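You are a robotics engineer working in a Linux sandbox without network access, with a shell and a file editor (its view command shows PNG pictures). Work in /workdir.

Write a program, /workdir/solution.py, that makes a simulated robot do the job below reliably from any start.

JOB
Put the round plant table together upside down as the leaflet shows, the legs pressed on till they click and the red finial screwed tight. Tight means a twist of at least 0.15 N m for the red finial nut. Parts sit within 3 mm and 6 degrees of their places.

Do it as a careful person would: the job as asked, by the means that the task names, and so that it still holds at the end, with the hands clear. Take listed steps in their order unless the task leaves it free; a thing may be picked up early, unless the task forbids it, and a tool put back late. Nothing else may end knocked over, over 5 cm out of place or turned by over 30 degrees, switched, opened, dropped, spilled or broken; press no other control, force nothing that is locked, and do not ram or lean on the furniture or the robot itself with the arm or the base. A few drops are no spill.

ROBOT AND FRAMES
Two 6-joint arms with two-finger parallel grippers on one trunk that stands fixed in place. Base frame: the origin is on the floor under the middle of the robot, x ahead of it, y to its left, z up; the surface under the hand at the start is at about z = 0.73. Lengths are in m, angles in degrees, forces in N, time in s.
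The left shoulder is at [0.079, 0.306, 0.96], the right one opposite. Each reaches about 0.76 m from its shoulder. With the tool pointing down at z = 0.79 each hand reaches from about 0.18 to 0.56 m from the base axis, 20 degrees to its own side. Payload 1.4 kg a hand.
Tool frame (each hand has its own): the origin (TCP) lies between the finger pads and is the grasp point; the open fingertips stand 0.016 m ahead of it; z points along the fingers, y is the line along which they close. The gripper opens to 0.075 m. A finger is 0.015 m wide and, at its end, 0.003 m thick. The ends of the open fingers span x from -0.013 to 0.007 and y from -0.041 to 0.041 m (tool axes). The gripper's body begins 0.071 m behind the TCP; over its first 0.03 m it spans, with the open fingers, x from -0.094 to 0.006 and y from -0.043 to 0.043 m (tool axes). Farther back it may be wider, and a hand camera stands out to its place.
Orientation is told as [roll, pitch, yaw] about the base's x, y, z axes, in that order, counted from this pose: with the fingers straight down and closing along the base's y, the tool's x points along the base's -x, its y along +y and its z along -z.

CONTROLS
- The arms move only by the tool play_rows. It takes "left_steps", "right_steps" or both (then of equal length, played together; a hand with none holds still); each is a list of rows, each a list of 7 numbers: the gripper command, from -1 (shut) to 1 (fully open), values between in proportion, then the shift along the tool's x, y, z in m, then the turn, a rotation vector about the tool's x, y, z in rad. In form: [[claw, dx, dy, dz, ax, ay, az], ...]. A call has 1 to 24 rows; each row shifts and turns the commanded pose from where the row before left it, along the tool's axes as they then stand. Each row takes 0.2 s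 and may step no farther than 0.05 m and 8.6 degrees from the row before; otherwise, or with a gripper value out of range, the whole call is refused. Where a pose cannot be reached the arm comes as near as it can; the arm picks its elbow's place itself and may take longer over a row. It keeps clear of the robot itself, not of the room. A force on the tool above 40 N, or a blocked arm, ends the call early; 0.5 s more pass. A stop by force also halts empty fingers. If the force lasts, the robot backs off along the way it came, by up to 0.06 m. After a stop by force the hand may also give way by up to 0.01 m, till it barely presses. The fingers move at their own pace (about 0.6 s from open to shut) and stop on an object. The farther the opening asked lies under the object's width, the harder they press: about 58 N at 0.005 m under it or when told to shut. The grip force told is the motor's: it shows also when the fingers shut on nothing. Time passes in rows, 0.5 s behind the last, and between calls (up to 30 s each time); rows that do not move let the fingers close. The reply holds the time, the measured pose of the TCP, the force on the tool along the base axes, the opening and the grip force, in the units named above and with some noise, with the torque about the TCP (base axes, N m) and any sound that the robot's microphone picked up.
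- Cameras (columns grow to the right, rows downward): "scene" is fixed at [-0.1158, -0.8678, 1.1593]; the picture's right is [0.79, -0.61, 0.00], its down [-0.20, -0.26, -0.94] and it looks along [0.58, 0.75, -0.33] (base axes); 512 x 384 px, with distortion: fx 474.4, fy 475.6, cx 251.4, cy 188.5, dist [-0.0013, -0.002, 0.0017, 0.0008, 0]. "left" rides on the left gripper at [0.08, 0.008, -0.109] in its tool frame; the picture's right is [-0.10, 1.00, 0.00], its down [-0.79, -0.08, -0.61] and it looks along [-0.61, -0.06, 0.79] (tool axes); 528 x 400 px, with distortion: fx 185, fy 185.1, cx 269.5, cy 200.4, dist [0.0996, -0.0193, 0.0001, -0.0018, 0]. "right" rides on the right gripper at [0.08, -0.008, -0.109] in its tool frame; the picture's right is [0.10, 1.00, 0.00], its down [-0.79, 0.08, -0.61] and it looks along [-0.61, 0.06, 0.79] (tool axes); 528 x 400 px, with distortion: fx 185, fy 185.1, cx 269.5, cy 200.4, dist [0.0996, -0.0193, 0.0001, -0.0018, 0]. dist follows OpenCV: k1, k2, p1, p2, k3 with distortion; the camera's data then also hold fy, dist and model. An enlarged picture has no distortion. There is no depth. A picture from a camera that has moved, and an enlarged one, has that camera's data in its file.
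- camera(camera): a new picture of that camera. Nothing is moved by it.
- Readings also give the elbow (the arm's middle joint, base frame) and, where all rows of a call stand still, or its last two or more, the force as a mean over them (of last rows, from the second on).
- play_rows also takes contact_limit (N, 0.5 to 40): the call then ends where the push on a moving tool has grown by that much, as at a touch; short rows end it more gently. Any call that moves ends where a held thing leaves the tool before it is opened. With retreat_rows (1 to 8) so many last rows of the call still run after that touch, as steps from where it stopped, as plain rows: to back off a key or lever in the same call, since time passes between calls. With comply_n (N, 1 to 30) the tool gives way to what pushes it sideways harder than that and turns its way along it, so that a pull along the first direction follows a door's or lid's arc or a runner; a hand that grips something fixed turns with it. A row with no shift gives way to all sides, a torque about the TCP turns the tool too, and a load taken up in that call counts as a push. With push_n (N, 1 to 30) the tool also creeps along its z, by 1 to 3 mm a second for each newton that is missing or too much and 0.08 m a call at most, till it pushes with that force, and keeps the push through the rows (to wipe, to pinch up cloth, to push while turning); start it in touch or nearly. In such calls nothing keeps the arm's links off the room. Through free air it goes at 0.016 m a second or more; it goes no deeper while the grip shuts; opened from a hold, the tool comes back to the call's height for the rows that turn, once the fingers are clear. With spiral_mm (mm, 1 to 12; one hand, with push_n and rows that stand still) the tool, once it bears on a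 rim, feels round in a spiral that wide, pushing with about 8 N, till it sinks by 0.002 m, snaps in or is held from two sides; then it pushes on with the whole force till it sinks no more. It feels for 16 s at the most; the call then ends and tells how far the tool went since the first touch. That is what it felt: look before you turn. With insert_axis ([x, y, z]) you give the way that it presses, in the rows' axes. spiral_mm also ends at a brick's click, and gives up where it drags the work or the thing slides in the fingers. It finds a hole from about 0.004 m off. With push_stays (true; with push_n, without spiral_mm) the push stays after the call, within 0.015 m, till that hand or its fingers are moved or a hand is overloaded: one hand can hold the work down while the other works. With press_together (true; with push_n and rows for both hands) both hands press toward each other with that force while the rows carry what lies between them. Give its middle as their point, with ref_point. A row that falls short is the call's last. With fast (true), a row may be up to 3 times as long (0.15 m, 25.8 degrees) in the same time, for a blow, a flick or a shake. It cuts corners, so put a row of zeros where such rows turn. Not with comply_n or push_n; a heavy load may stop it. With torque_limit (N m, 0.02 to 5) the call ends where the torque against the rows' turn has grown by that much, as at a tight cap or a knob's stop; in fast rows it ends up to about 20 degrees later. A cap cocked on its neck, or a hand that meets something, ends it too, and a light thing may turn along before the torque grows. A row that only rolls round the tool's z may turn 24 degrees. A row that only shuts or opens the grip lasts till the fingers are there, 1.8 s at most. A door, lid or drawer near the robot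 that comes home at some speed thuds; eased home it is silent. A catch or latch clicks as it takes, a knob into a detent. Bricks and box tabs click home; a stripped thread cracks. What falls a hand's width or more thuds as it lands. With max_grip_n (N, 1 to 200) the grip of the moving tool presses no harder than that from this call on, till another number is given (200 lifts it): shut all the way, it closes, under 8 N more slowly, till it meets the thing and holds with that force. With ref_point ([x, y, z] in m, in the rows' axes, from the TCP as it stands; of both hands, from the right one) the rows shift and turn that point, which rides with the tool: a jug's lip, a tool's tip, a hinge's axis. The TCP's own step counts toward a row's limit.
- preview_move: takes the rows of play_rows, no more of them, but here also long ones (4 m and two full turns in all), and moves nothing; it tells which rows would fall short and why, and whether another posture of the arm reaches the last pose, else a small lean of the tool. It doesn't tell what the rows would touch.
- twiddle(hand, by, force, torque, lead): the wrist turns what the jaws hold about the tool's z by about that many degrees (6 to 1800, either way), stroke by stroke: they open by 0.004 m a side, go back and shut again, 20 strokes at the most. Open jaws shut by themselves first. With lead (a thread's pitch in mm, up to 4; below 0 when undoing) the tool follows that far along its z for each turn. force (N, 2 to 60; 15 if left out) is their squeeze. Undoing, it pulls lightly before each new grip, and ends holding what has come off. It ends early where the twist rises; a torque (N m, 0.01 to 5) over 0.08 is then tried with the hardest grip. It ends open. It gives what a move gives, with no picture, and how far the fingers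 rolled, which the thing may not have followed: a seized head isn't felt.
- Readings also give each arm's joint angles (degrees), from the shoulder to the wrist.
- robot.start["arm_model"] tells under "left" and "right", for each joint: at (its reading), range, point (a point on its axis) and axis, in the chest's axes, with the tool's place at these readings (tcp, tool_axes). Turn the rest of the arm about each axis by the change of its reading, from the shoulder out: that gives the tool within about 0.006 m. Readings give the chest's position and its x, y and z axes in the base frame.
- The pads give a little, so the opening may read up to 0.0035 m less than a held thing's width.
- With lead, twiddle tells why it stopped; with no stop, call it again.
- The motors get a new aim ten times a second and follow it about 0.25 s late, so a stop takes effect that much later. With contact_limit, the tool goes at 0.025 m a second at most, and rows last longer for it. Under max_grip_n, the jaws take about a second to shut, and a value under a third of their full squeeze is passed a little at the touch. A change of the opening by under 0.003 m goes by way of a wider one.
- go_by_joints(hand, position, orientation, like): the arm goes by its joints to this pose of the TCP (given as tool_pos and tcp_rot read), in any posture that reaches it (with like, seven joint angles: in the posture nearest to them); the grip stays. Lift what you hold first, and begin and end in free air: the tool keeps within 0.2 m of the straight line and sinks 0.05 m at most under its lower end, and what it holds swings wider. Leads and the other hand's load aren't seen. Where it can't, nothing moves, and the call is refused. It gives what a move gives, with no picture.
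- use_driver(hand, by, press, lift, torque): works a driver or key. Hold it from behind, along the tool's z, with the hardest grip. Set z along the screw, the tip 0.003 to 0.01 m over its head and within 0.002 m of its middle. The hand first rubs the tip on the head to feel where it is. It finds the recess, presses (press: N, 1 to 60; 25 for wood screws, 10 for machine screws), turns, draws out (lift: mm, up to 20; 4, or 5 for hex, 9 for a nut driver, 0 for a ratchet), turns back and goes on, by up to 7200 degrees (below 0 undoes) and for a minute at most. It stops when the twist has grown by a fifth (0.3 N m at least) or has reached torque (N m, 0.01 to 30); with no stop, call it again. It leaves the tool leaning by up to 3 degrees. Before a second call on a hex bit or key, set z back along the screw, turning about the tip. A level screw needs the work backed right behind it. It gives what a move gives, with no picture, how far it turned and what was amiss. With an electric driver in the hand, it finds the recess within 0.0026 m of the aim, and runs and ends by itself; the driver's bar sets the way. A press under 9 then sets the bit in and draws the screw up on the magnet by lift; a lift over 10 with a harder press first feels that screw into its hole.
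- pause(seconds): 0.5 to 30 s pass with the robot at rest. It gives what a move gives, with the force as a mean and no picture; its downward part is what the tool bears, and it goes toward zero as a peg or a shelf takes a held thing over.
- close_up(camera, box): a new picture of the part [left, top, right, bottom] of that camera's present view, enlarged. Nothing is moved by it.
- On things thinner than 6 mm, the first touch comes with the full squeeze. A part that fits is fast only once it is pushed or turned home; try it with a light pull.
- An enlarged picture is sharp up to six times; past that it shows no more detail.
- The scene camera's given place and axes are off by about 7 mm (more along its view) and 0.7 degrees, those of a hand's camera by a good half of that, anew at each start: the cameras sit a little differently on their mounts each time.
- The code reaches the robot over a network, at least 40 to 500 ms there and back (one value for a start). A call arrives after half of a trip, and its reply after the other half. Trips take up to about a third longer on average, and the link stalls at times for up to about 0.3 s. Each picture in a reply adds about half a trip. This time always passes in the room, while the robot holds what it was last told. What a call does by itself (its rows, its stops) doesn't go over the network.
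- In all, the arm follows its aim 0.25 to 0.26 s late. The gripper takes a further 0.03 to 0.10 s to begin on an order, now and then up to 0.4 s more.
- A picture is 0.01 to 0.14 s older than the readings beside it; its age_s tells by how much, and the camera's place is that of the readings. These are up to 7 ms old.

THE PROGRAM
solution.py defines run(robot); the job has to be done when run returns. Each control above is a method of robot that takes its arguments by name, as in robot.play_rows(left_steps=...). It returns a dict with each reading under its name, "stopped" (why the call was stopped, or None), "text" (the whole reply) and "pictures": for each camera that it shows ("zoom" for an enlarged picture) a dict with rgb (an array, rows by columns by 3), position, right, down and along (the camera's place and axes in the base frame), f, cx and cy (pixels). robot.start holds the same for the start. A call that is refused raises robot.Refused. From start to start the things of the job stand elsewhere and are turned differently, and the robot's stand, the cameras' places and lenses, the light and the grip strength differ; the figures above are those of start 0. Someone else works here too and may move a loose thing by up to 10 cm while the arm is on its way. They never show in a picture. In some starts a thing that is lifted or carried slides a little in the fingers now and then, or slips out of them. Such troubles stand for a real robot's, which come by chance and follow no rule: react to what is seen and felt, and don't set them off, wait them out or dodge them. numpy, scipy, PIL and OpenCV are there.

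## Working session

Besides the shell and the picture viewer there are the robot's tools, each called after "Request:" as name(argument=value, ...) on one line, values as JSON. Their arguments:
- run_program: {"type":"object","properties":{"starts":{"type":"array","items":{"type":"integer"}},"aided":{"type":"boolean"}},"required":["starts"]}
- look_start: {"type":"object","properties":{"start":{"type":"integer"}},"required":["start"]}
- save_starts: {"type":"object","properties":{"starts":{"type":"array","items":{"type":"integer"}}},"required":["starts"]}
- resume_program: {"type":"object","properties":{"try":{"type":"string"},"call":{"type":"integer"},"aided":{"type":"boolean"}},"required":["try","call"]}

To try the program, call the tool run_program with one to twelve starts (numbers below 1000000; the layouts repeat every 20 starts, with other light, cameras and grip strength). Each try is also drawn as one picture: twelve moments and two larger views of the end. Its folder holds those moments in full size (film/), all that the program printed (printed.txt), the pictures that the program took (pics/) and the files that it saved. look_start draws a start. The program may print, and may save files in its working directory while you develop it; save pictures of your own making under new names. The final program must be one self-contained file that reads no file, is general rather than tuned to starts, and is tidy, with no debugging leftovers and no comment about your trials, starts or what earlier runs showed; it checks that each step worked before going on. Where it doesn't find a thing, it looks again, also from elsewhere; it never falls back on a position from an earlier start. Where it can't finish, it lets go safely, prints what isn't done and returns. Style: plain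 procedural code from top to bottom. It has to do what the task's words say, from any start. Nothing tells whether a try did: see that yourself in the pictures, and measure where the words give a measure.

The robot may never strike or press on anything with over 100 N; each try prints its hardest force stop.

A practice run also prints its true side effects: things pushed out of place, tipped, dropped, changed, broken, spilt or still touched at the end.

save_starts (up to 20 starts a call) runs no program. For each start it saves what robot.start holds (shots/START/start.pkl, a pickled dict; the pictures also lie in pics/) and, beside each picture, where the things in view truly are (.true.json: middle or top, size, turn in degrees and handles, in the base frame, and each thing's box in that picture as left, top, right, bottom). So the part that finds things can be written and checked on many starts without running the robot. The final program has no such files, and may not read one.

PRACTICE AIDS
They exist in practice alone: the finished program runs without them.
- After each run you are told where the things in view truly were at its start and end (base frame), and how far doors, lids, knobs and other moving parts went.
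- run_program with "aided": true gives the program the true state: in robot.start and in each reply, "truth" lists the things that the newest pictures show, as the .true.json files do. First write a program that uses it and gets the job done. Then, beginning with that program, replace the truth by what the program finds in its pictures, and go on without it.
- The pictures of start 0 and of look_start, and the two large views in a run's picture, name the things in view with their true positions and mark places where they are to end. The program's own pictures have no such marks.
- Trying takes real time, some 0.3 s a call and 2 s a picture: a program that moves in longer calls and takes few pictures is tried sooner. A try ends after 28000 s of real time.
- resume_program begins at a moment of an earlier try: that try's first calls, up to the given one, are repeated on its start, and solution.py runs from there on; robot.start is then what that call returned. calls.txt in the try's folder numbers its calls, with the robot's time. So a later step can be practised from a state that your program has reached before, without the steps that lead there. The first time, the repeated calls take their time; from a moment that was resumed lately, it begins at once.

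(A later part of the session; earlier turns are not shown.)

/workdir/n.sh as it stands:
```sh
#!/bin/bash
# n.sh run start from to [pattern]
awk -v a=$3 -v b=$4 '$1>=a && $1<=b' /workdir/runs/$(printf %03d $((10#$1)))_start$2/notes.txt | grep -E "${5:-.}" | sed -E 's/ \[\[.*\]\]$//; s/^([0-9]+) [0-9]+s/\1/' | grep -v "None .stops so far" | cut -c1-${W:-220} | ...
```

```bash
cd /workdir; ls; cat src/i_work.py
```

```text
W.pkl
build.py
dev.py
e1.py
e2.py
e3.py
e4.py
e5.py
e6.py
e7.py
ed.py
exam.pkl
final.py
grid.py
kin.py
kv.py
lint.py
m1.py
m10.py
m11.py
m12.py
m2.py
m3.py
m4.py
m5.py
m6.py
m7.py
m8.py
m9.py
m_drop.py
main.py
mk.sh
mont.py
n.sh
pics
resume.txt
rs.sh
runs
shots
solution.py
src
src_013
src_017
src_018
src_020
src_022
src_025
src_027
start0
t1.py
t10.py
t11.py
t12.py
t13.py
t14.py
t15.py
t16.py
t17.py
t18.py
t19.py
t2.py
t20.py
t21.py
t22.py
t23.py
t24.py
t25.py
t26.py
t27.py
t28.py
t29.py
t3.py
t30.py
t31.py
t32.py
t33.py
t34.py
t35.py
t36.py
t37.py
t38.py
t39.py
t4.py
t40.py
t41.py
t42.py
t43.py
t44.py
t45.py
t46.py
t47.py
t48.py
t49.py
t5.py
t50.py
t51.py
t52.py
t53.py
t54.py
t55.py
t56.py
t57.py
t58.py
t59.py
t6.py
t60.py
t7.py
t8.py
t9.py
tab.py
v
x13.pkl


# --------------------------------------------------------------------------------------------- taking and leaving parts

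# How far a held part commonly shifts and turns in the fingers, along the tool's axes.
CREEP = np.array([1, 0.4, 1]) * MM, np.array([0.7, 2, 0.7]) * DEG


def park(world, arm):
    """Takes an arm out of the way, to its own side."""
    goal = np.array([55 * arm['side'], 0, 10, 80, 0, 0]) * DEG
    if length(goal - arm['angles']) > 5 * DEG:
        travel(world, arm, goal)


def held_part(arm):
    return dict(arm['held'], T=hand_pose(arm) @ arm['grip'])


def measure_grip(world, arm, view, shift, tilt):
    """Measures how the held part sits between the fingers.

    Since it was last known it has likely moved by no more than shift and tilt; a farther slide needs plainer evidence.
    """
    hand, part = hand_pose(arm), held_part(arm)
    small, axes = part['kind'] in SMALL, np.kron(np.eye(2), hand[:3, :3])
    pivot = pose(middle_of(part) if small else apply(hand, PINCH), hand[:3, :3])
    bare, fits = dict(view, hands=hand_bodies(hand, arm['opening'])), []
    # How large a small part looks tells too little of how far off it is.
    ray = unit(pivot[:3, 3] - view['T'][:3, 3])
    rolled = [(3, way * lean) for lean in range(50, 180, 25) for way in (-1, 1) if small]
    for widening, lean in [(1, 0), (3, 0), (3, -12), (3, 12), (4, -25), (4, 25)] + rolled:
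        information = axes @ spread(shift * [widening, 1, widening], tilt * widening) @ axes.T
        information[:3, :3] += small * np.outer(ray, ray) / (0.18 * max(shift) * widening) ** 2
        steps = search_steps(resolution(view, pivot[:3, 3]) * widening * (max(shift) + max(tilt) * 0.04) / MM)
        guess = dict(part, T=pivot @ pose(rotation=turn(lean * DEG * Y)) @ inverse(pivot) @ part['T'])
        fit = fit_pose([bare], [guess], scenery(world), pivot, information, steps[:1] + steps)
        fit = judge(world, [bare], {**part, **fit, 'T': fit['T'] @ inverse(pivot) @ guess['T']}, scenery(world))
        slid, swung = length(twist_between(pivot, fit['T'] @ inverse(part['T']) @ pivot).reshape(2, 3))
        doubt = min(0.07, 6 * slid + 0.3 * swung) + (15 if small else 4) * slid + 0.04 * swung
        fits.append(dict(fit, merit=fit['merit'] - 0.15 * fit['holes'] - doubt))
        if max(fit['share'] - fit['spill'] for fit in fits) > (0.87 if len(fits) < 6 else 0.8) and len(fits) <= 6:
            break
    best = max(fits, key=lambda fit: fit['merit'])
    note('grip', twist_between(np.eye(4), inverse(pivot) @ best['T'] @ inverse(part['T']) @ pivot), best['share'], [f['merit'] for f in fits], best['count'], arm['opening'] / MM)  # DEV
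    keep(world, 'grip', bare, part=part, best=best, hand=hand, opening=arm['opening'], shift=shift, tilt=tilt)  # DEV
    if best['share'] > 0.4:
        arm['grip'] = inverse(hand) @ best['T']


def reachable(arm, T, way):
    """A tool's pose, shifted by as much of this way as the arm can reach."""
    for share in (1, 0.85, 0.7, 0.55, 0.4, 0.2):
        if room_in_joints(posture_for(arm, shifted(T, share * way))) > 0:
            return shifted(T, share * way)
    return T


def back_off(world, arm, way):
    glide(world, arm, reachable(arm, hand_pose(arm), way))


def let_go(world, arm, opening):
    """Eases the arm, opens the fingers and draws them back."""
    if arm['held']:
        arm['held']['T'], arm['held'] = held_part(arm)['T'], None
    ease(world, arm, opening)
    back_off(world, arm, -STAND_OFF * hand_pose(arm)[:3, 2])


def release_hands(world):
    """Opens fingers that a setback has left shut on something which they are not to carry."""
    for arm in world['arms'].values():
        if not arm['held'] and arm['claw'] == -1 and arm['opening'] > 4 * MM:
            let_go(world, arm, arm['opening'] + 0.014)


def approach(world, arm, part, step):
    """Brings the fingers just short of a loose part; tells the tool's pose, or None if it does not lie as planned."""
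    before, kind = part['T'], part['kind']
    park(world, other_arm(world, arm))
    world['tried'].append(step['tool'])
    travel(world, arm, reaching(arm, step['tool'] @ pose(-STAND_OFF * Z)), step['opening'])
    observe(world, arm)
    if not examine(world, arm, part) or part['kind'] != kind:
        review(world, part)
        raise Setback('the %s is not seen where it was' % kind)
    if kind in ROUND:
        part['T'] = pose(part['T'][:3, 3], swing(before[:3, 2], part['T'][:3, 2]) @ before[:3, :3])
    tool = part['T'] @ inverse(before) @ step['tool']
    # A part that seems to lie a little otherwise at every look is taken all the same.
    replans = part.pop('replans', 0)
    shift, swung = length(twist_between(step['tool'], tool).reshape(2, 3)) / (1 if replans < 2 else 2)
    if shift > 0.008 or swung > 6 * DEG or room_in_joints(posture_for(arm, tool)) < 0:
        world['tried'].pop()
        part['replans'] = replans + 1
        return None
    x, y, z = apply(inverse(tool), points_of(part)).T
    short = 0.02 - z[(np.abs(x + 0.005) < 0.012) & (np.abs(y) > 0.4 * step['width'])].min(initial=-0.002)
    glide(world, arm, tool @ pose(-(short + 0.002) * Z))
    home_in(world, arm, tool @ pose(-short * Z), [PINCH], (1.6, 6), 3, tool[:3, 2] / -tool[2, 2])
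    return tool


def take(world, arm, part, step):
    """Picks a loose part up, unless a close look shows that it lies otherwise than the step was planned for."""
    tool = approach(world, arm, part, step)
    if tool is None:
        return
    # Where the pads have little purchase, the fingers go on till they rest on what is in their way.
    scant = purchase(part, tool[None], np.array([step['width']]))[0] < 45
    deep = tool @ pose(1.5 * MM * Z * (scant and room_in_joints(posture_for(arm, tool @ pose(2 * MM * Z))) > 0))
    glide(world, arm, deep @ pose(-MM * Z), pace=0.005)
    miss = home_in(world, arm, deep, [PINCH], (2.5, 1.8), 3)
    if miss > (2.2 if scant else 3) and hand_pose(arm)[2, 3] > deep[2, 3] - 2 * MM:
        let_go(world, arm, step['opening'])
        raise Setback('the fingers do not get down to the %s' % part['kind'])
    set_fingers(world, arm, 0)
    note('closed', arm['opening'] / MM, arm['squeeze'], twist_between(tool, hand_pose(arm)))  # DEV
    if not -5 * MM < arm['opening'] - step['width'] < 4 * MM + 0.02 * step['skew']:
        let_go(world, arm, max(step['opening'], arm['opening'] + 0.01))
        raise Setback('the fingers missed the %s' % part['kind'])
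    offset = apply(inverse(hand_pose(arm)) @ tool, PINCH) - PINCH
    arm.update(held=part, grip=shifted(step['grip'], offset * [1, 0, 1]))
    world['tried'] = []
    drop_views(world)
    back_off(world, arm, LIFT * Z)
    view = look(world, arm['name'], surroundings(held_part(arm), 0.012))
    measure_grip(world, arm, view, np.array([2, 0.7, 2]) * MM, np.array([2, 3, 2]) * DEG + 0.2 * step['skew'])
    part['ill held'] = purchase(dict(part, T=arm['grip']), np.eye(4)[None], np.array([step['width']]))[0] < 25
    note('grip purchase', purchase(dict(part, T=arm['grip']), np.eye(4)[None], np.array([step['width']]))[0], scant)  # DEV


def set_down(world, arm, T, opening):
    """Leaves the held part on the felt, at T."""
    travel(world, arm, reaching(arm, shifted(T, 0.03 * Z) @ inverse(arm['grip'])))
    observe(world, arm)
    measure_grip(world, arm, look(world, arm['name'], surroundings(held_part(arm), 0.012)), *CREEP)
    tool = T @ inverse(arm['grip'])
    tool[2, 3] += max(0, BENCH_Z + BOARD_HEIGHT - apply(tool, carried_points(arm))[:, 2].min())
    glide(world, arm, shifted(tool, 0.006 * Z))
    home_in(world, arm, shifted(tool, 0.003 * Z), [PINCH], (1.5, 2), 2)
    bear(world, arm, [reaching(arm, shifted(tool, height * MM * Z)) for height in (1, -1, -3)], 0, PINCH)
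    let_go(world, arm, opening)
    drop_views(world)


def put_away(world, arm):
    """Leaves the held part anywhere on the bare felt, as near to a resting pose as its grip allows."""
    opening, spots = arm['opening'] + 0.014, np.array(free_spots(world, arm['held'], 200)) @ inverse(arm['grip'])
    park(world, other_arm(world, arm))
    for tilt in sorted(np.arange(-90, 91, 10) * DEG, key=abs):
        tools = spots @ pose(rotation=turn(tilt * Y))
        tools[:, 2, 3] += BENCH_Z + BOARD_HEIGHT - spread_out(tools, carried_points(arm))[..., 2].min(1)
        tools = tools[np.isfinite(strain(arm, tools))]
        costs = strain(arm, tools) + crowding(arm, pose(2 * MM * Z) @ tools, opening, [], scenery(world))
        if np.isfinite(costs).any():
            return set_down(world, arm, tools[costs.argmin()] @ arm['grip'], opening)
    raise Setback('there is no room to put the %s down' % arm['held']['kind'])


def empty_hands(world):
    for arm in world['arms'].values():
        if arm['held']:
            put_away(world, arm)


def get_hold_of(world, part, goal):
    """Gets a loose part into a hand that can take it to the goal, with as many changes of grip as that takes.

    Tells the arm, the pose that the part will have there, and how far the fingers may open there.
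    """
    for _ in range(14):
        step = next_step(world, part, goal)
        if not step:
            empty_hands(world)
            review(world, part)
            raise Setback('no grip leads the %s to its place' % part['kind'])
        arm = step['arm']
        if not arm['held']:
            take(world, arm, part, step)
        elif step['T'] is not goal:
            set_down(world, arm, step['tool'] @ arm['grip'], step['opening'])
        else:
            return arm, step['tool'] @ arm['grip'], step['opening']
    raise Setback('the %s gets no nearer to its place' % part['kind'])


def rake_in(world, stretcher, part):
    """Draws a small part that lies too far off for the fingers nearer, with the end of a stretcher."""
    spot, inward = ground_under(world, middle_of(part)), way_to_arm(world, part)
    halo = spot + ring(np.array([[8], [16], [24]]) * MM, 4 * MM, np.arange(18) * 20 * DEG).reshape(-1, 1, 3)

    def worth(stroke):
        swept = distances(without(scenery(world), part, stretcher), halo + np.linspace(0.2, 1, 9)[:, None] * stroke)
        return stroke @ unit(inward) - 0.004 * np.sum(swept < 0)

    stroke = max((turn(angle * DEG * Z) @ unit(inward) * far for angle in range(-20, 21, 10)
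                  for far in (0.04, 0.065, 0.09)), key=worth)
    down = unit(-0.16 * Z - unit(stroke) * (length(inward) - GRIP_RANGE))
    across = unit(np.cross(Z, stroke))
    edge = pose(spot - 0.03 * unit(stroke) + 7 * MM * Z, np.column_stack([down, across, np.cross(down, across)]))
    arm, T, _ = get_hold_of(world, stretcher, edge @ pose((-99 * MM, 0, -12 * MM)))
    travel(world, arm, reaching(arm, shifted(T, LIFT * Z) @ inverse(arm['grip'])))
    measure_grip(world, arm, observe(world, arm), *CREEP)
    tool, tip = T @ inverse(arm['grip']), apply(arm['grip'] @ inverse(T), edge[:3, 3])
    for offset in [0.018 * Z, *np.outer((0, 0.15, 0.4, 0.7, 1.1), stroke)]:
        glide(world, arm, shifted(tool, offset), pace=0.005)
        home_in(world, arm, shifted(tool, offset), [tip], (5, 3), 3)
        note('rake', apply(hand_pose(arm), tip), middle_of(held_part(arm)), held_part(arm)['T'])  # DEV
    back_off(world, arm, LIFT * Z - 0.01 * unit(stroke))
    part['T'] = shifted(part['T'], stroke)
    drop_views(world)
    review(world, part)


# ---------------------------------------------------------------------------------------------- joining the parts

# How far each part slides on over its dowels, tenons or stud.
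ENTRY = dict(rail=10 * MM, leg=16 * MM, lower=21 * MM, upper=21 * MM, nut=1 * MM, foot=9 * MM)
MOUTHS = {kind: np.array([solid['middle'] for solid in SOLIDS[kind]
                          if solid['paint'] == PAINT['hole'] and solid['middle'][2] < MM]) for kind in KIT}


def tool_over(world, arm, place, offset):
    """The hand's pose that holds its part at this offset from a place on the table's top."""
    return shifted(world['top']['T'] @ place, offset) @ inverse(arm['grip'])


def offsets_from(world, part, place):
    """How far the mouths of a part's holes are from where they belong."""
    return apply(part['T'], MOUTHS[part['kind']]) - apply(world['top']['T'] @ place, MOUTHS[part['kind']])


def sight(world, arm, place):
    """Finds the hand, the table and the held part in one close picture of the place."""
    around = ring(0.05, np.array([[-0.01], [0.02]]), np.arange(8) * np.pi / 4).reshape(-1, 3)
    view = look(world, arm['name'], np.vstack([apply(world['top']['T'] @ place, around), points_of(held_part(arm))]))
    if locate_hand(world, arm, [view]):
        locate_top(world, view)
    measure_grip(world, arm, view, *CREEP)


def stirring(count, force):
    """Level forces that go round, grow and end, to help a part find its way and slide on."""
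    return ring(np.append(np.linspace(0.3, 1, count - 2), [0, 0]) * force, 0.0, np.arange(count) * 60 * DEG)


def press(world, arm, place, heights, forces, first=()):
    """Leads the held part through these heights over its place under these forces, and tells how high it stays."""
    postures = [*first, *(reaching(arm, tool_over(world, arm, place, height * Z)) for height in heights)]
    bear(world, arm, postures, forces, arm['grip'][:3, 3])
    note('press', heights[-1] / MM, forces[-1] * MM, list(offsets_from(world, held_part(arm), place)), arm['force'] * MM)  # DEV
    return offsets_from(world, held_part(arm), place)[:, 2].max()


def start_on(world, arm, place, aside):
    """Lines the held part up just over its dowels and dips it onto them; tells how high it then is."""
    kind, spot = arm['held']['kind'], (world['top']['T'] @ place)[:3, 3]
    entry, shoulder = ENTRY[kind], np.eye(6)[1]
    # A leg comes down outside its corner, since the rails' ends leave it next to no room.
    outside = (kind == 'leg') * 0.11 * (spot - world['top']['T'][:3, 3]) * [1, 1, 0]
    for above in (22, 8) if kind == 'leg' else (8,):
        tool = reachable(arm, tool_over(world, arm, place, (entry + above * MM) * Z), outside)
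        glide(world, arm, tool)
    home_in(world, arm, shifted(tool, -MM * Z), apply(arm['grip'], MOUTHS[kind]), (4, 4), 3)
    sight(world, arm, place)
    # The dip is the shoulder's alone, which makes its way certain.
< truncated lines 382-404 >
...r on slides the rest of the way once the fingers open.
    heights = offsets_from(world, held_part(arm), place)[:, 2]
    return heights.mean() < 4.5 * MM and heights.max() < 7 * MM


def seat(world, arm, place, aside):
    """One try at putting the held part on its dowels or tenons and pressing it home; tells if it then sits."""
    entry = ENTRY[arm['held']['kind']]
    height = start_on(world, arm, place, aside)
    if abs(height - entry) < 3.5 * MM:
        height = press(world, arm, place, [entry - 4 * MM] * 14, stirring(14, 2.2) - Z)
    for _ in range(2):
        if height > entry - 3.5 * MM:
            break
        if press_home(world, arm, place, height):
            return True
        height = offsets_from(world, held_part(arm), place)[:, 2].max()
    return False


def mount(world, arm, place):
    """Joins the held part to the table, aiming a little aside each time if it does not go on."""
    part, first_grip = arm['held'], arm['grip']
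    away = unit((middle_of(held_part(arm)) - (hand_pose(arm) @ arm['mount'])[:3, 3]) * [1, 1, 0])
    for farther, across in np.array([(0, 0), (0, 0), (1.6, 0), (-1.6, 0), (0, 1.2), (0, -1.2), (3, 0), (-3, 0)]) * MM:
        aside = farther * away + across * np.cross(Z, away)
        try:
            if (start_nut if part['kind'] == 'nut' else seat)(world, arm, place, aside):
                return
        except Stop:
            if 'clicked' in part:
                return
        if arm['grip'][:3, 2] @ first_grip[:3, 2] < np.cos(12 * DEG):
            raise Setback('the %s has turned in the fingers' % part['kind'])
    part['ill held'] = part['kind'] != 'leg' or part['tries'] > 2
    raise Setback('the %s does not go on' % part['kind'])


def withdraw(world, arm, place, opening):
    """Lifts the held part clear of its dowels or tenons; one that can't be lifted that far is let go."""
    with suppress(Setback):
        back_off(world, arm, LIFT * Z)
    if arm['held'] and offsets_from(world, held_part(arm), place)[:, 2].min() < ENTRY[arm['held']['kind']]:
        let_go(world, arm, opening)


def displaced(world, view, part):
    """A fit of a joined part, if the view plainly shows it standing proud or lying elsewhere."""
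    seated, fit = (fit_part(world, [view], part, spread(np.array([0.3, 0.3, slack]) * MM, 0.3 * DEG), (2 + slack) * MM,
                            without(scenery(world), part)) for slack in (0.05, 3))
    note('confirm', part['kind'], list(offsets_from(world, fit, part['place'])), seated['share'], fit['share'], seated['seen'])  # DEV
    if seated['seen'] < 0.6:
        return None
    fit, gain = (fit, 0.03) if fit['share'] > 0.7 else (measure_part(world, view, part), 0.2)
    plain = fit['share'] > max(0.75, seated['share'] + gain)
    return fit if plain and length(offsets_from(world, fit, part['place'])).mean() > 3 * MM else None


def view_in_place(world, parts, arm=None):
    """A close picture of joined parts: from where this arm's hand stands, else from where they are seen best."""
    for _ in range(3):
        arm = arm or look_closely(world, np.vstack([points_of(part) for part in parts]))
        view = arm and look(world, arm['name'], np.vstack([surroundings(part, 0.05) for part in parts]))
        if view and locate_hand(world, arm, [view]):
            locate_top(world, view)
            return view
        arm = None
    raise Setback('there is no good view of the %s in its place' % parts[0]['kind'])


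def inspect(world, parts, arm=None):
    """Checks that joined parts and the rails next to them sit; what two pictures show amiss counts as loose again."""
    first = view_in_place(world, parts, arm)
    rails = [rail for rail in without(landmarks(world), *parts)
             if rail['kind'] == 'rail' and distances(parts, points_of(rail)).min() < 0.01]
    keep(world, 'confirm', first, part=dict(parts[0]), best=dict(parts[0]))  # DEV
    for part in [part for part in parts if 'clicked' not in part] + rails:
        if not displaced(world, first, part) and not has_gone(world, first, part):
            continue
        second = view_in_place(world, [part])
        fit = displaced(world, second, part)
        keep(world, 'second', second, part=dict(part), best=fit or dict(part)); print('(second look)')  # DEV
        if fit:
            print('The %s is not in its place.' % part['kind'])
            part.update(fit)
            del part['place']
        elif has_gone(world, second, part):
            forget(world, part)


# -------------------------------------------------------------------------------------------------- the finial nut

THREAD = 6 * MM
PITCH = 1 * MM
TIGHT = 0.15
NUT_OPENING = 41 * MM
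NUT_DOWN = shifted(places_for('nut')[0], -THREAD * Z)


def spun(T, angle):
    """T turned clockwise about its own upright axis."""
    return T @ pose(rotation=turn(-angle * Z))


def stroke_for(world, arm, T, grip):
    """The pose from which the hand can turn a nut at T farthest with this grip, and how far that is."""
    starts = np.array([spun(T, angle) for angle in np.arange(0, 360, 15) * DEG])
    tools = starts @ inverse(grip)
    usable = strain(arm, tools) < 1.0
    usable[usable] = np.isfinite(crowding(arm, tools[usable], NUT_OPENING, [make_body('nut', T)], scenery(world)))
    runs = [len(list(itertools.takewhile(bool, np.roll(usable, -first)[:13]))) for first in range(24)]
    first = max(range(24), key=lambda first: runs[first] + 0.5 * usable[first - 1] + 0.4 * usable[(first + 13) % 24])
    return starts[first], (runs[first] - 1) * 15 * DEG


def arc(arm, T, first, last):
    """The postures that lead the hand round a nut at T, between these angles."""
    angles = np.linspace(first, last, 2 + int(abs(last - first) / (15.5 * DEG)))
    return [reaching(arm, spun(T, angle) @ inverse(arm['grip'])) for angle in angles[1:]]


def wind(world, arm, T, first, last, push, **options):
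    """Turns the nut at T between these angles, unless the move is stopped; tells the angle reached."""
    try:
        bear(world, arm, arc(arm, T, first, last), -push * Z, arm['grip'][:3, 3], pace=0.045, **options)
    except Stop:
        return (first + last) / 2 + twist_between(hand_pose(arm) @ arm['grip'], spun(T, (first + last) / 2))[5]
    return last


def twist_felt(arm, T):
    return arm['torque'][2] + np.cross(hand_pose(arm)[:3, 3] - T[:3, 3], arm['force'])[2]


def start_nut(world, arm, place, aside):
    """One try at starting the held nut on its stud; tells if it then holds against a light push to either side."""
    if start_on(world, arm, place, aside) > ENTRY['nut'] + 3 * MM:
        return False
    T, span = stroke_for(world, arm, world['top']['T'] @ place, arm['grip'])
    wind(world, arm, T, 0, span, 3, torque_limit=0.3)
    posture, ends = arm['angles'], []
    for way in (1, -1):
        bear(world, arm, [posture] * 3, way * 1.5 * hand_pose(arm)[:3, 1], arm['grip'][:3, 3])
        ends.append(middle_of(held_part(arm)))
    note('final nut play', ends[0] - ends[1])  # DEV
    if length(ends[0] - ends[1]) < 5.5 * MM:
        bear(world, arm, [posture] * 3, 0, arm['grip'][:3, 3])
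        return True
    follow(world, arm, arc(arm, shifted(T, 3 * MM * Z), span, 0))
    return False


def grip_nut(world, arm, T):
    home_in(world, arm, T @ inverse(arm['grip']), [PINCH], (2, 2), 2)
    set_fingers(world, arm, 0)
    if not 21 * MM < arm['opening'] < 27 * MM:
        let_go(world, arm, NUT_OPENING)
        raise Setback('the fingers missed the nut')


def go_to_nut(world, T):
    """Brings the hand that can turn a nut at T farthest over it; tells the arm and its stroke."""
    grips = grips_on('nut')[0]
    grips = inverse(grips[np.isclose(spread_out(grips, PINCH[None])[:, 0, 2], 10.5 * MM) & (grips[:, 2, 2] < -0.75)])
    offers = [(arm, grip, *stroke_for(world, arm, T, grip)) for arm in world['arms'].values() for grip in grips]
    merits = [span - grip[2, 2] - length(hand_pose(arm)[:3, 3] - T[:3, 3]) for arm, grip, _, span in offers]
    arm, grip, T, span = offers[np.argmax(merits)]
    note('stroke', arm['name'], span / DEG, grip)  # DEV
    if span <= 0:
        raise Setback('no hand can turn the nut')
    park(world, other_arm(world, arm))
    travel(world, arm, reaching(arm, T @ inverse(grip) @ pose(-0.04 * Z)), NUT_OPENING)
    locate_top(world, observe(world, arm))
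    arm['grip'] = grip
    return arm, T[:3, :3], span


def screw_down(world, arm, nut, start, span):
    """Turns the nut in strokes and, once it binds, in small steps till it is well past tight; tells the twist."""
    glide(world, arm, pose(nut['T'][:3, 3], start) @ inverse(arm['grip']))
    # While the nut runs free, the twist that is felt is only the friction of the thread and of the joints.
    running, rises, angle, binds = nut.setdefault('running', [0.1]), [], 0, False
    while nut.setdefault('turned', 0) < 1.5 * 2 * np.pi * THREAD / PITCH:
        T = pose(nut['T'][:3, 3], start)
        if angle > span - 4 * DEG:
            ease(world, arm, NUT_OPENING)
            follow(world, arm, arc(arm, shifted(T, 2 * MM * Z), angle, 0), pace=0.045)
            angle = 0
        if arm['claw'] > -1:
            grip_nut(world, arm, T)
        before = angle
        if binds:
            # Bearing down keeps the table from turning along.
            angle = wind(world, arm, T, angle, angle + 4 * DEG, 7)
            rises.append(twist_felt(arm, T) - np.median(running))
            binds = len(rises) < 3 or max(rises[-3:]) > TIGHT / 2
        else:
            angle = wind(world, arm, T, angle, span, 4, torque_limit=0.25)
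            running, rises = running + [twist_felt(arm, T)] * int(angle == span), []
            binds = angle != span
        note('wind', angle / DEG, twist_felt(arm, T), inverse(T) @ hand_pose(arm) @ arm['grip'])  # DEV
        nut.update(turned=nut['turned'] + max(angle - before, 4 * DEG), running=running)
        nut['place'] = shifted(NUT_DOWN, max(THREAD - PITCH * nut['turned'] / (2 * np.pi), 0) * Z)
        set_top(world, world['top']['T'])
        if len(rises) > 8 or sum(rises[-2:]) / 2 > 1.5 * TIGHT:
            break
    note('rises', rises)  # DEV
    return sum(rises[-2:]) / 2


def tighten(world, nut):
    """Screws the started nut tight, and checks in a picture that it is all the way down."""
    arm, start, span = go_to_nut(world, world['top']['T'] @ NUT_DOWN)
    twist = screw_down(world, arm, nut, start, span)
    let_go(world, arm, NUT_OPENING)
    view = view_in_place(world, [nut], arm)
    fit = fit_part(world, [view], nut, spread((0.5 * MM, 0.5 * MM, 2 * MM), DEG), 0.004, without(scenery(world), nut))
    note('final tight', twist, nut['turned'] / DEG, offsets_from(world, fit, NUT_DOWN)[0], fit['share'])  # DEV
    keep(world, 'confirm', view, part=dict(nut), best=fit)  # DEV
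    if twist < TIGHT or offsets_from(world, fit, NUT_DOWN)[0, 2] > 2 * MM:
        raise Setback('the nut is not down and tight')
    nut['tight'] = True


# --------------------------------------------------------------------------------------------------- the whole job

def install(world, part):
    """Brings a loose part to its place and joins it to the table."""
    place = next_place(world, part)
    goal = world['top']['T'] @ place
    arm, T, opening = get_hold_of(world, part, goal)
    if part['kind'] == 'nut':
        T = stroke_for(world, arm, goal, arm['grip'])[0]
    place = level_pose(place @ inverse(goal) @ T, place[2, 3])
    world['tried'].append(T @ inverse(arm['grip']))
    travel(world, arm, reaching(arm, tool_over(world, arm, place, LIFT * Z)))
    locate_top(world, observe(world, arm))
    try:
        mount(world, arm, place)
    except Setback:
        withdraw(world, arm, place, opening)
        raise
    part.update(place=place, T=world['top']['T'] @ place)
    arm['held'], world['tried'] = None, []
    let_go(world, arm, opening)
    inspect(world, [part], arm)
    if not still_to_do(world):
        inspect(world, [foot for foot in world['parts'] if foot['kind'] == 'foot'])


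def still_to_do(world):
    """The steps that are left, in the leaflet's order: kinds of parts to put on, and the tightening."""
    built = [part['kind'] for part in world['parts'] if 'place' in part]
    built += ['tightening' for part in world['parts'] if 'tight' in part]
    order = ('rail', 'leg', 'lower', 'upper', 'nut', 'tightening', 'foot')
    return [kind for kind in order for _ in range(KIT.get(kind, 1) - built.count(kind))]


def choose_part(world, kind):
    """The part to go on with: one that is in hand, else the handiest of this kind that has given the least trouble."""
    for arm in world['arms'].values():
        if arm['held']:
            return arm['held']
    if missing_kinds(world):
        search(world, [kind])
    parts = [part for part in loose_parts(world) if part['kind'] == kind]
    if not parts:
        raise Setback('no %s is to be seen' % kind)
    return min(parts, key=lambda part: part.get('tries', 0) + length(way_to_arm(world, part)))


def out_of_reach(world):
    return [part for part in loose_parts(world)
            if part['kind'] in SMALL and length(way_to_arm(world, part)) > GRIP_RANGE]


def advance(world, kind):
    """One go at the next step. While there is a stretcher left to rake with, parts out of reach are seen to first."""
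    if kind == 'tightening':
        note('===== tighten')  # DEV
        return tighten(world, next(part for part in world['parts'] if part['kind'] == 'nut'))
    part = choose_part(world, kind)
    note('=====', part['kind'], part['T'])  # DEV
    part['tries'] = part.get('tries', 0) + 1
    if part['kind'] in TWINS and part['tries'] <= 2:
        for other in out_of_reach(world):
            review(world, other)
        if out_of_reach(world):
            return rake_in(world, part, out_of_reach(world)[0])
    return install(world, part)


def assemble(world):
    """Works through the steps; after a setback it tries again, till too many have come without any headway."""
    setbacks, fewest = 0, len(still_to_do(world))
    while still_to_do(world) and setbacks < 7:
        try:
            checkpoint(world)  # DEV
            release_hands(world)
            advance(world, still_to_do(world)[0])
        except (Setback, world['robot'].Refused, np.linalg.LinAlgError) as setback:
            print('Setback:', setback)
            note('SETBACK', setback)  # DEV
        left = len(still_to_do(world))
        setbacks, fewest = (setbacks + 1) * (left >= fewest), min(left, fewest)


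def clear_hands(world):
    """Puts down what is still held and takes both arms away from the work; tells if that has worked."""
    for _ in range(4):
        with suppress(Setback, world['robot'].Refused):
            release_hands(world)
            empty_hands(world)
            for arm in sorted(world['arms'].values(), key=lambda arm: arm['side'] * -arm['angles'][0]):
                park(world, arm)
            return True
    return False
```

```bash
cd /workdir; W=200 H=70 ./n.sh 031 212 300 400
```

```text
300 locate right [0.2 -0.4 0.2|0.03 0.10 0.01] 0.898 365 0.277
300 top [-0.0 -0.0 0.0|-0.00 -0.00 0.05] [0.1 -0.2 9.0|-0.00 -0.00 -0.29] 0.884 211
301   home 0 (-1.2 0.2 -0.3) 0.345
302 locate right [-0.1 -0.5 -0.8|-0.07 0.15 -0.01] 0.896 508 0.177
302 top [0.1 0.0 0.0|0.00 -0.00 0.04] [0.1 -0.2 9.0|0.00 -0.00 -0.26] 0.891 384
302 grip [-0.1 0.0 0.1|0.03 -0.05 -0.11] 0.886 [1.7] 264 23
302   home 0 (-1.9 -0.3 2.1) 3.24
303   home 1 (-1.8 0.1 -2.7) 2.19
304   home 2 (0.6 0.2 -1.3) 1.17
305   home 3 (-0.8 -1.1 -0.3) 2.1
306   home 4 (0.3 -0.3 1.0) 0.672
307 press 15 (-0.0 -0.0 -1.0) [(-0.3 -0.4 9.8) (-0.3 -0.4 10.8)] (5.9 1.3 1.0)
308 press 0 (-0.0 -0.0 -5.0) [(-0.5 -0.6 -3.5) (-0.7 -0.3 -2.2)] (3.6 1.4 7.7)
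310 locate right [0.5 0.6 1.2|0.06 -0.11 0.06] 0.883 611 0.212
310 top [0.0 -0.0 0.0|0.00 -0.00 -0.01] [0.1 -0.2 9.0|0.00 -0.00 -0.27] 0.878 500
310 grip [0.1 -0.0 -0.2|-0.05 -0.37 -0.24] 0.871 [1.47] 243 23
310 final lower [(-0.3 0.5 0.2) (0.1 0.1 -0.6)]
314 locate right [-0.3 -0.2 -0.2|-0.04 0.15 -0.04] 0.895 758 0.224
314 top [0.0 0.0 0.0|0.00 -0.00 0.05] [0.1 -0.2 9.0|0.00 -0.00 -0.22] 0.886 532
314 confirm lower [(-0.4 0.2 -0.3) (-0.1 -0.1 -0.2)] 0.899 0.899 0.971
314 ===== upper <397.4 -380.2 746.7 yaw 85.0 tilt 0.6>
314 plan upper 2.54 14
316 locate right [0.7 0.9 -0.6|-0.19 -0.17 -0.06] 0.909 160 0.336
317 locate right [-0.0 0.2 0.2|-0.05 0.04 -0.04] 0.917 167 0.159
317 examine upper <397.4 -380.2 746.7 yaw 85.0 tilt 0.6> -> upper <397.0 -380.1 746.7 yaw 85.1 tilt 0.8> True 0.916 168 0.951 0 1 2 [1.78 1.26]
318   home 0 (-1.7 -2.5 0.9) 1.68
319   home 1 (-0.3 -1.2 1.0) 0.601
320   home 0 (-3.0 1.3 0.4) 1.33
321   home 1 (0.5 0.3 0.4) 0.331
322 closed 23.1 57.5 [0.4 0.2 0.4|0.11 -0.70 -0.31]
324 grip [-0.8 0.1 0.5|-1.54 0.43 -1.18] 0.873 [1.08] 134 23.1
324 grip purchase 112 False
324 plan upper 1.2 1
327 locate right [1.2 -0.6 0.6|0.08 0.16 0.05] 0.909 395 0.29
327 top [-0.1 0.0 0.0|-0.00 -0.00 0.16] [0.0 -0.2 9.0|-0.00 -0.00 -0.06] 0.904 199
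328   home 0 (-2.5 -0.3 -3.4) 1.17
329   home 1 (-1.4 -1.2 -2.8) 0.831
330 locate right [0.6 -0.2 0.3|-0.03 0.06 0.04] 0.911 513 0.18
330 top [-0.0 0.0 0.0|-0.00 -0.00 -0.01] [0.0 -0.2 9.0|-0.00 -0.00 -0.07] 0.91 295
330 grip [0.0 -0.1 -0.2|0.04 -0.16 0.24] 0.909 [1.34] 142 23
330   home 0 (-1.0 -1.5 1.4) 3.72
331   home 1 (1.5 2.0 -0.8) 3.56
332   home 2 (-2.1 -2.0 -0.9) 4.04
333   home 3 (-0.2 -0.1 -0.3) 0.545
334 press 15 (-0.0 -0.0 -1.0) [(-1.1 0.2 6.5) (-1.2 0.1 5.7)] (2.9 2.8 1.4)
335 press 0 (-0.0 -0.0 -5.0) [(-1.1 -0.2 -2.7) (-1.2 -0.3 -3.2)] (1.6 3.1 8.2)
337 locate right [0.6 -0.4 0.3|-0.01 0.06 0.01] 0.907 514 0.219
337 top [0.0 0.0 0.0|-0.00 -0.00 -0.01] [0.1 -0.2 9.0|-0.00 -0.00 -0.08] 0.904 343
337 grip [0.2 -0.0 -0.6|-0.01 -0.03 0.14] 0.892 [1.12] 123 23
337 final upper [(-0.4 -0.3 -0.3) (-0.5 -0.5 0.3)]
341 locate right [0.9 -0.7 0.7|0.06 0.02 0.00] 0.903 701 0.241
341 top [-0.0 0.0 0.0|-0.00 -0.00 -0.02] [0.1 -0.2 9.0|-0.00 -0.00 -0.10] 0.894 454
341 confirm upper [(0.2 0.0 -0.4) (-0.1 -0.2 -0.4)] 0.891 0.892 0.951
341 ===== nut <488.5 367.4 732.5 yaw 0.1 tilt 0.8>
341 plan nut 2.68 2
345 locate left [-0.5 -0.5 -1.1|-0.20 0.18 -0.02] 0.894 157 0.368
346 locate left [-0.7 -0.4 -0.7|-0.05 0.03 0.04] 0.914 193 0.225
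346 examine nut <488.5 367.4 732.5 yaw 0.1 tilt 0.8> -> nut <486.5 366.6 730.2 yaw -0.0 tilt 0.2> True 0.925 63.9 0.965 0 1 0 [1.27 0.722]
347   home 0 (-4.3 2.3 1.0) 2.79
348   home 1 (-3.1 -0.1 -0.8) 2.08
349   home 2 (0.4 0.1 -0.3) 0.28
350   home 0 (-1.6 0.6 1.9) 1.26
351   home 1 (-1.2 0.1 2.0) 1.22
352   home 2 (-1.2 0.3 1.9) 1.19
353   home 3 (-1.2 0.1 1.8) 1.13
354 closed 23.7 57.9 [1.6 1.1 2.0|1.56 0.29 0.32]
356 grip [-0.4 -0.1 -0.6|0.36 -1.48 -0.27] 0.925 [1.23] 45.3 23.7
356 grip purchase 96.8 False
356 plan nut 1.56 1
356 SETBACK out of the left arm's reach
```

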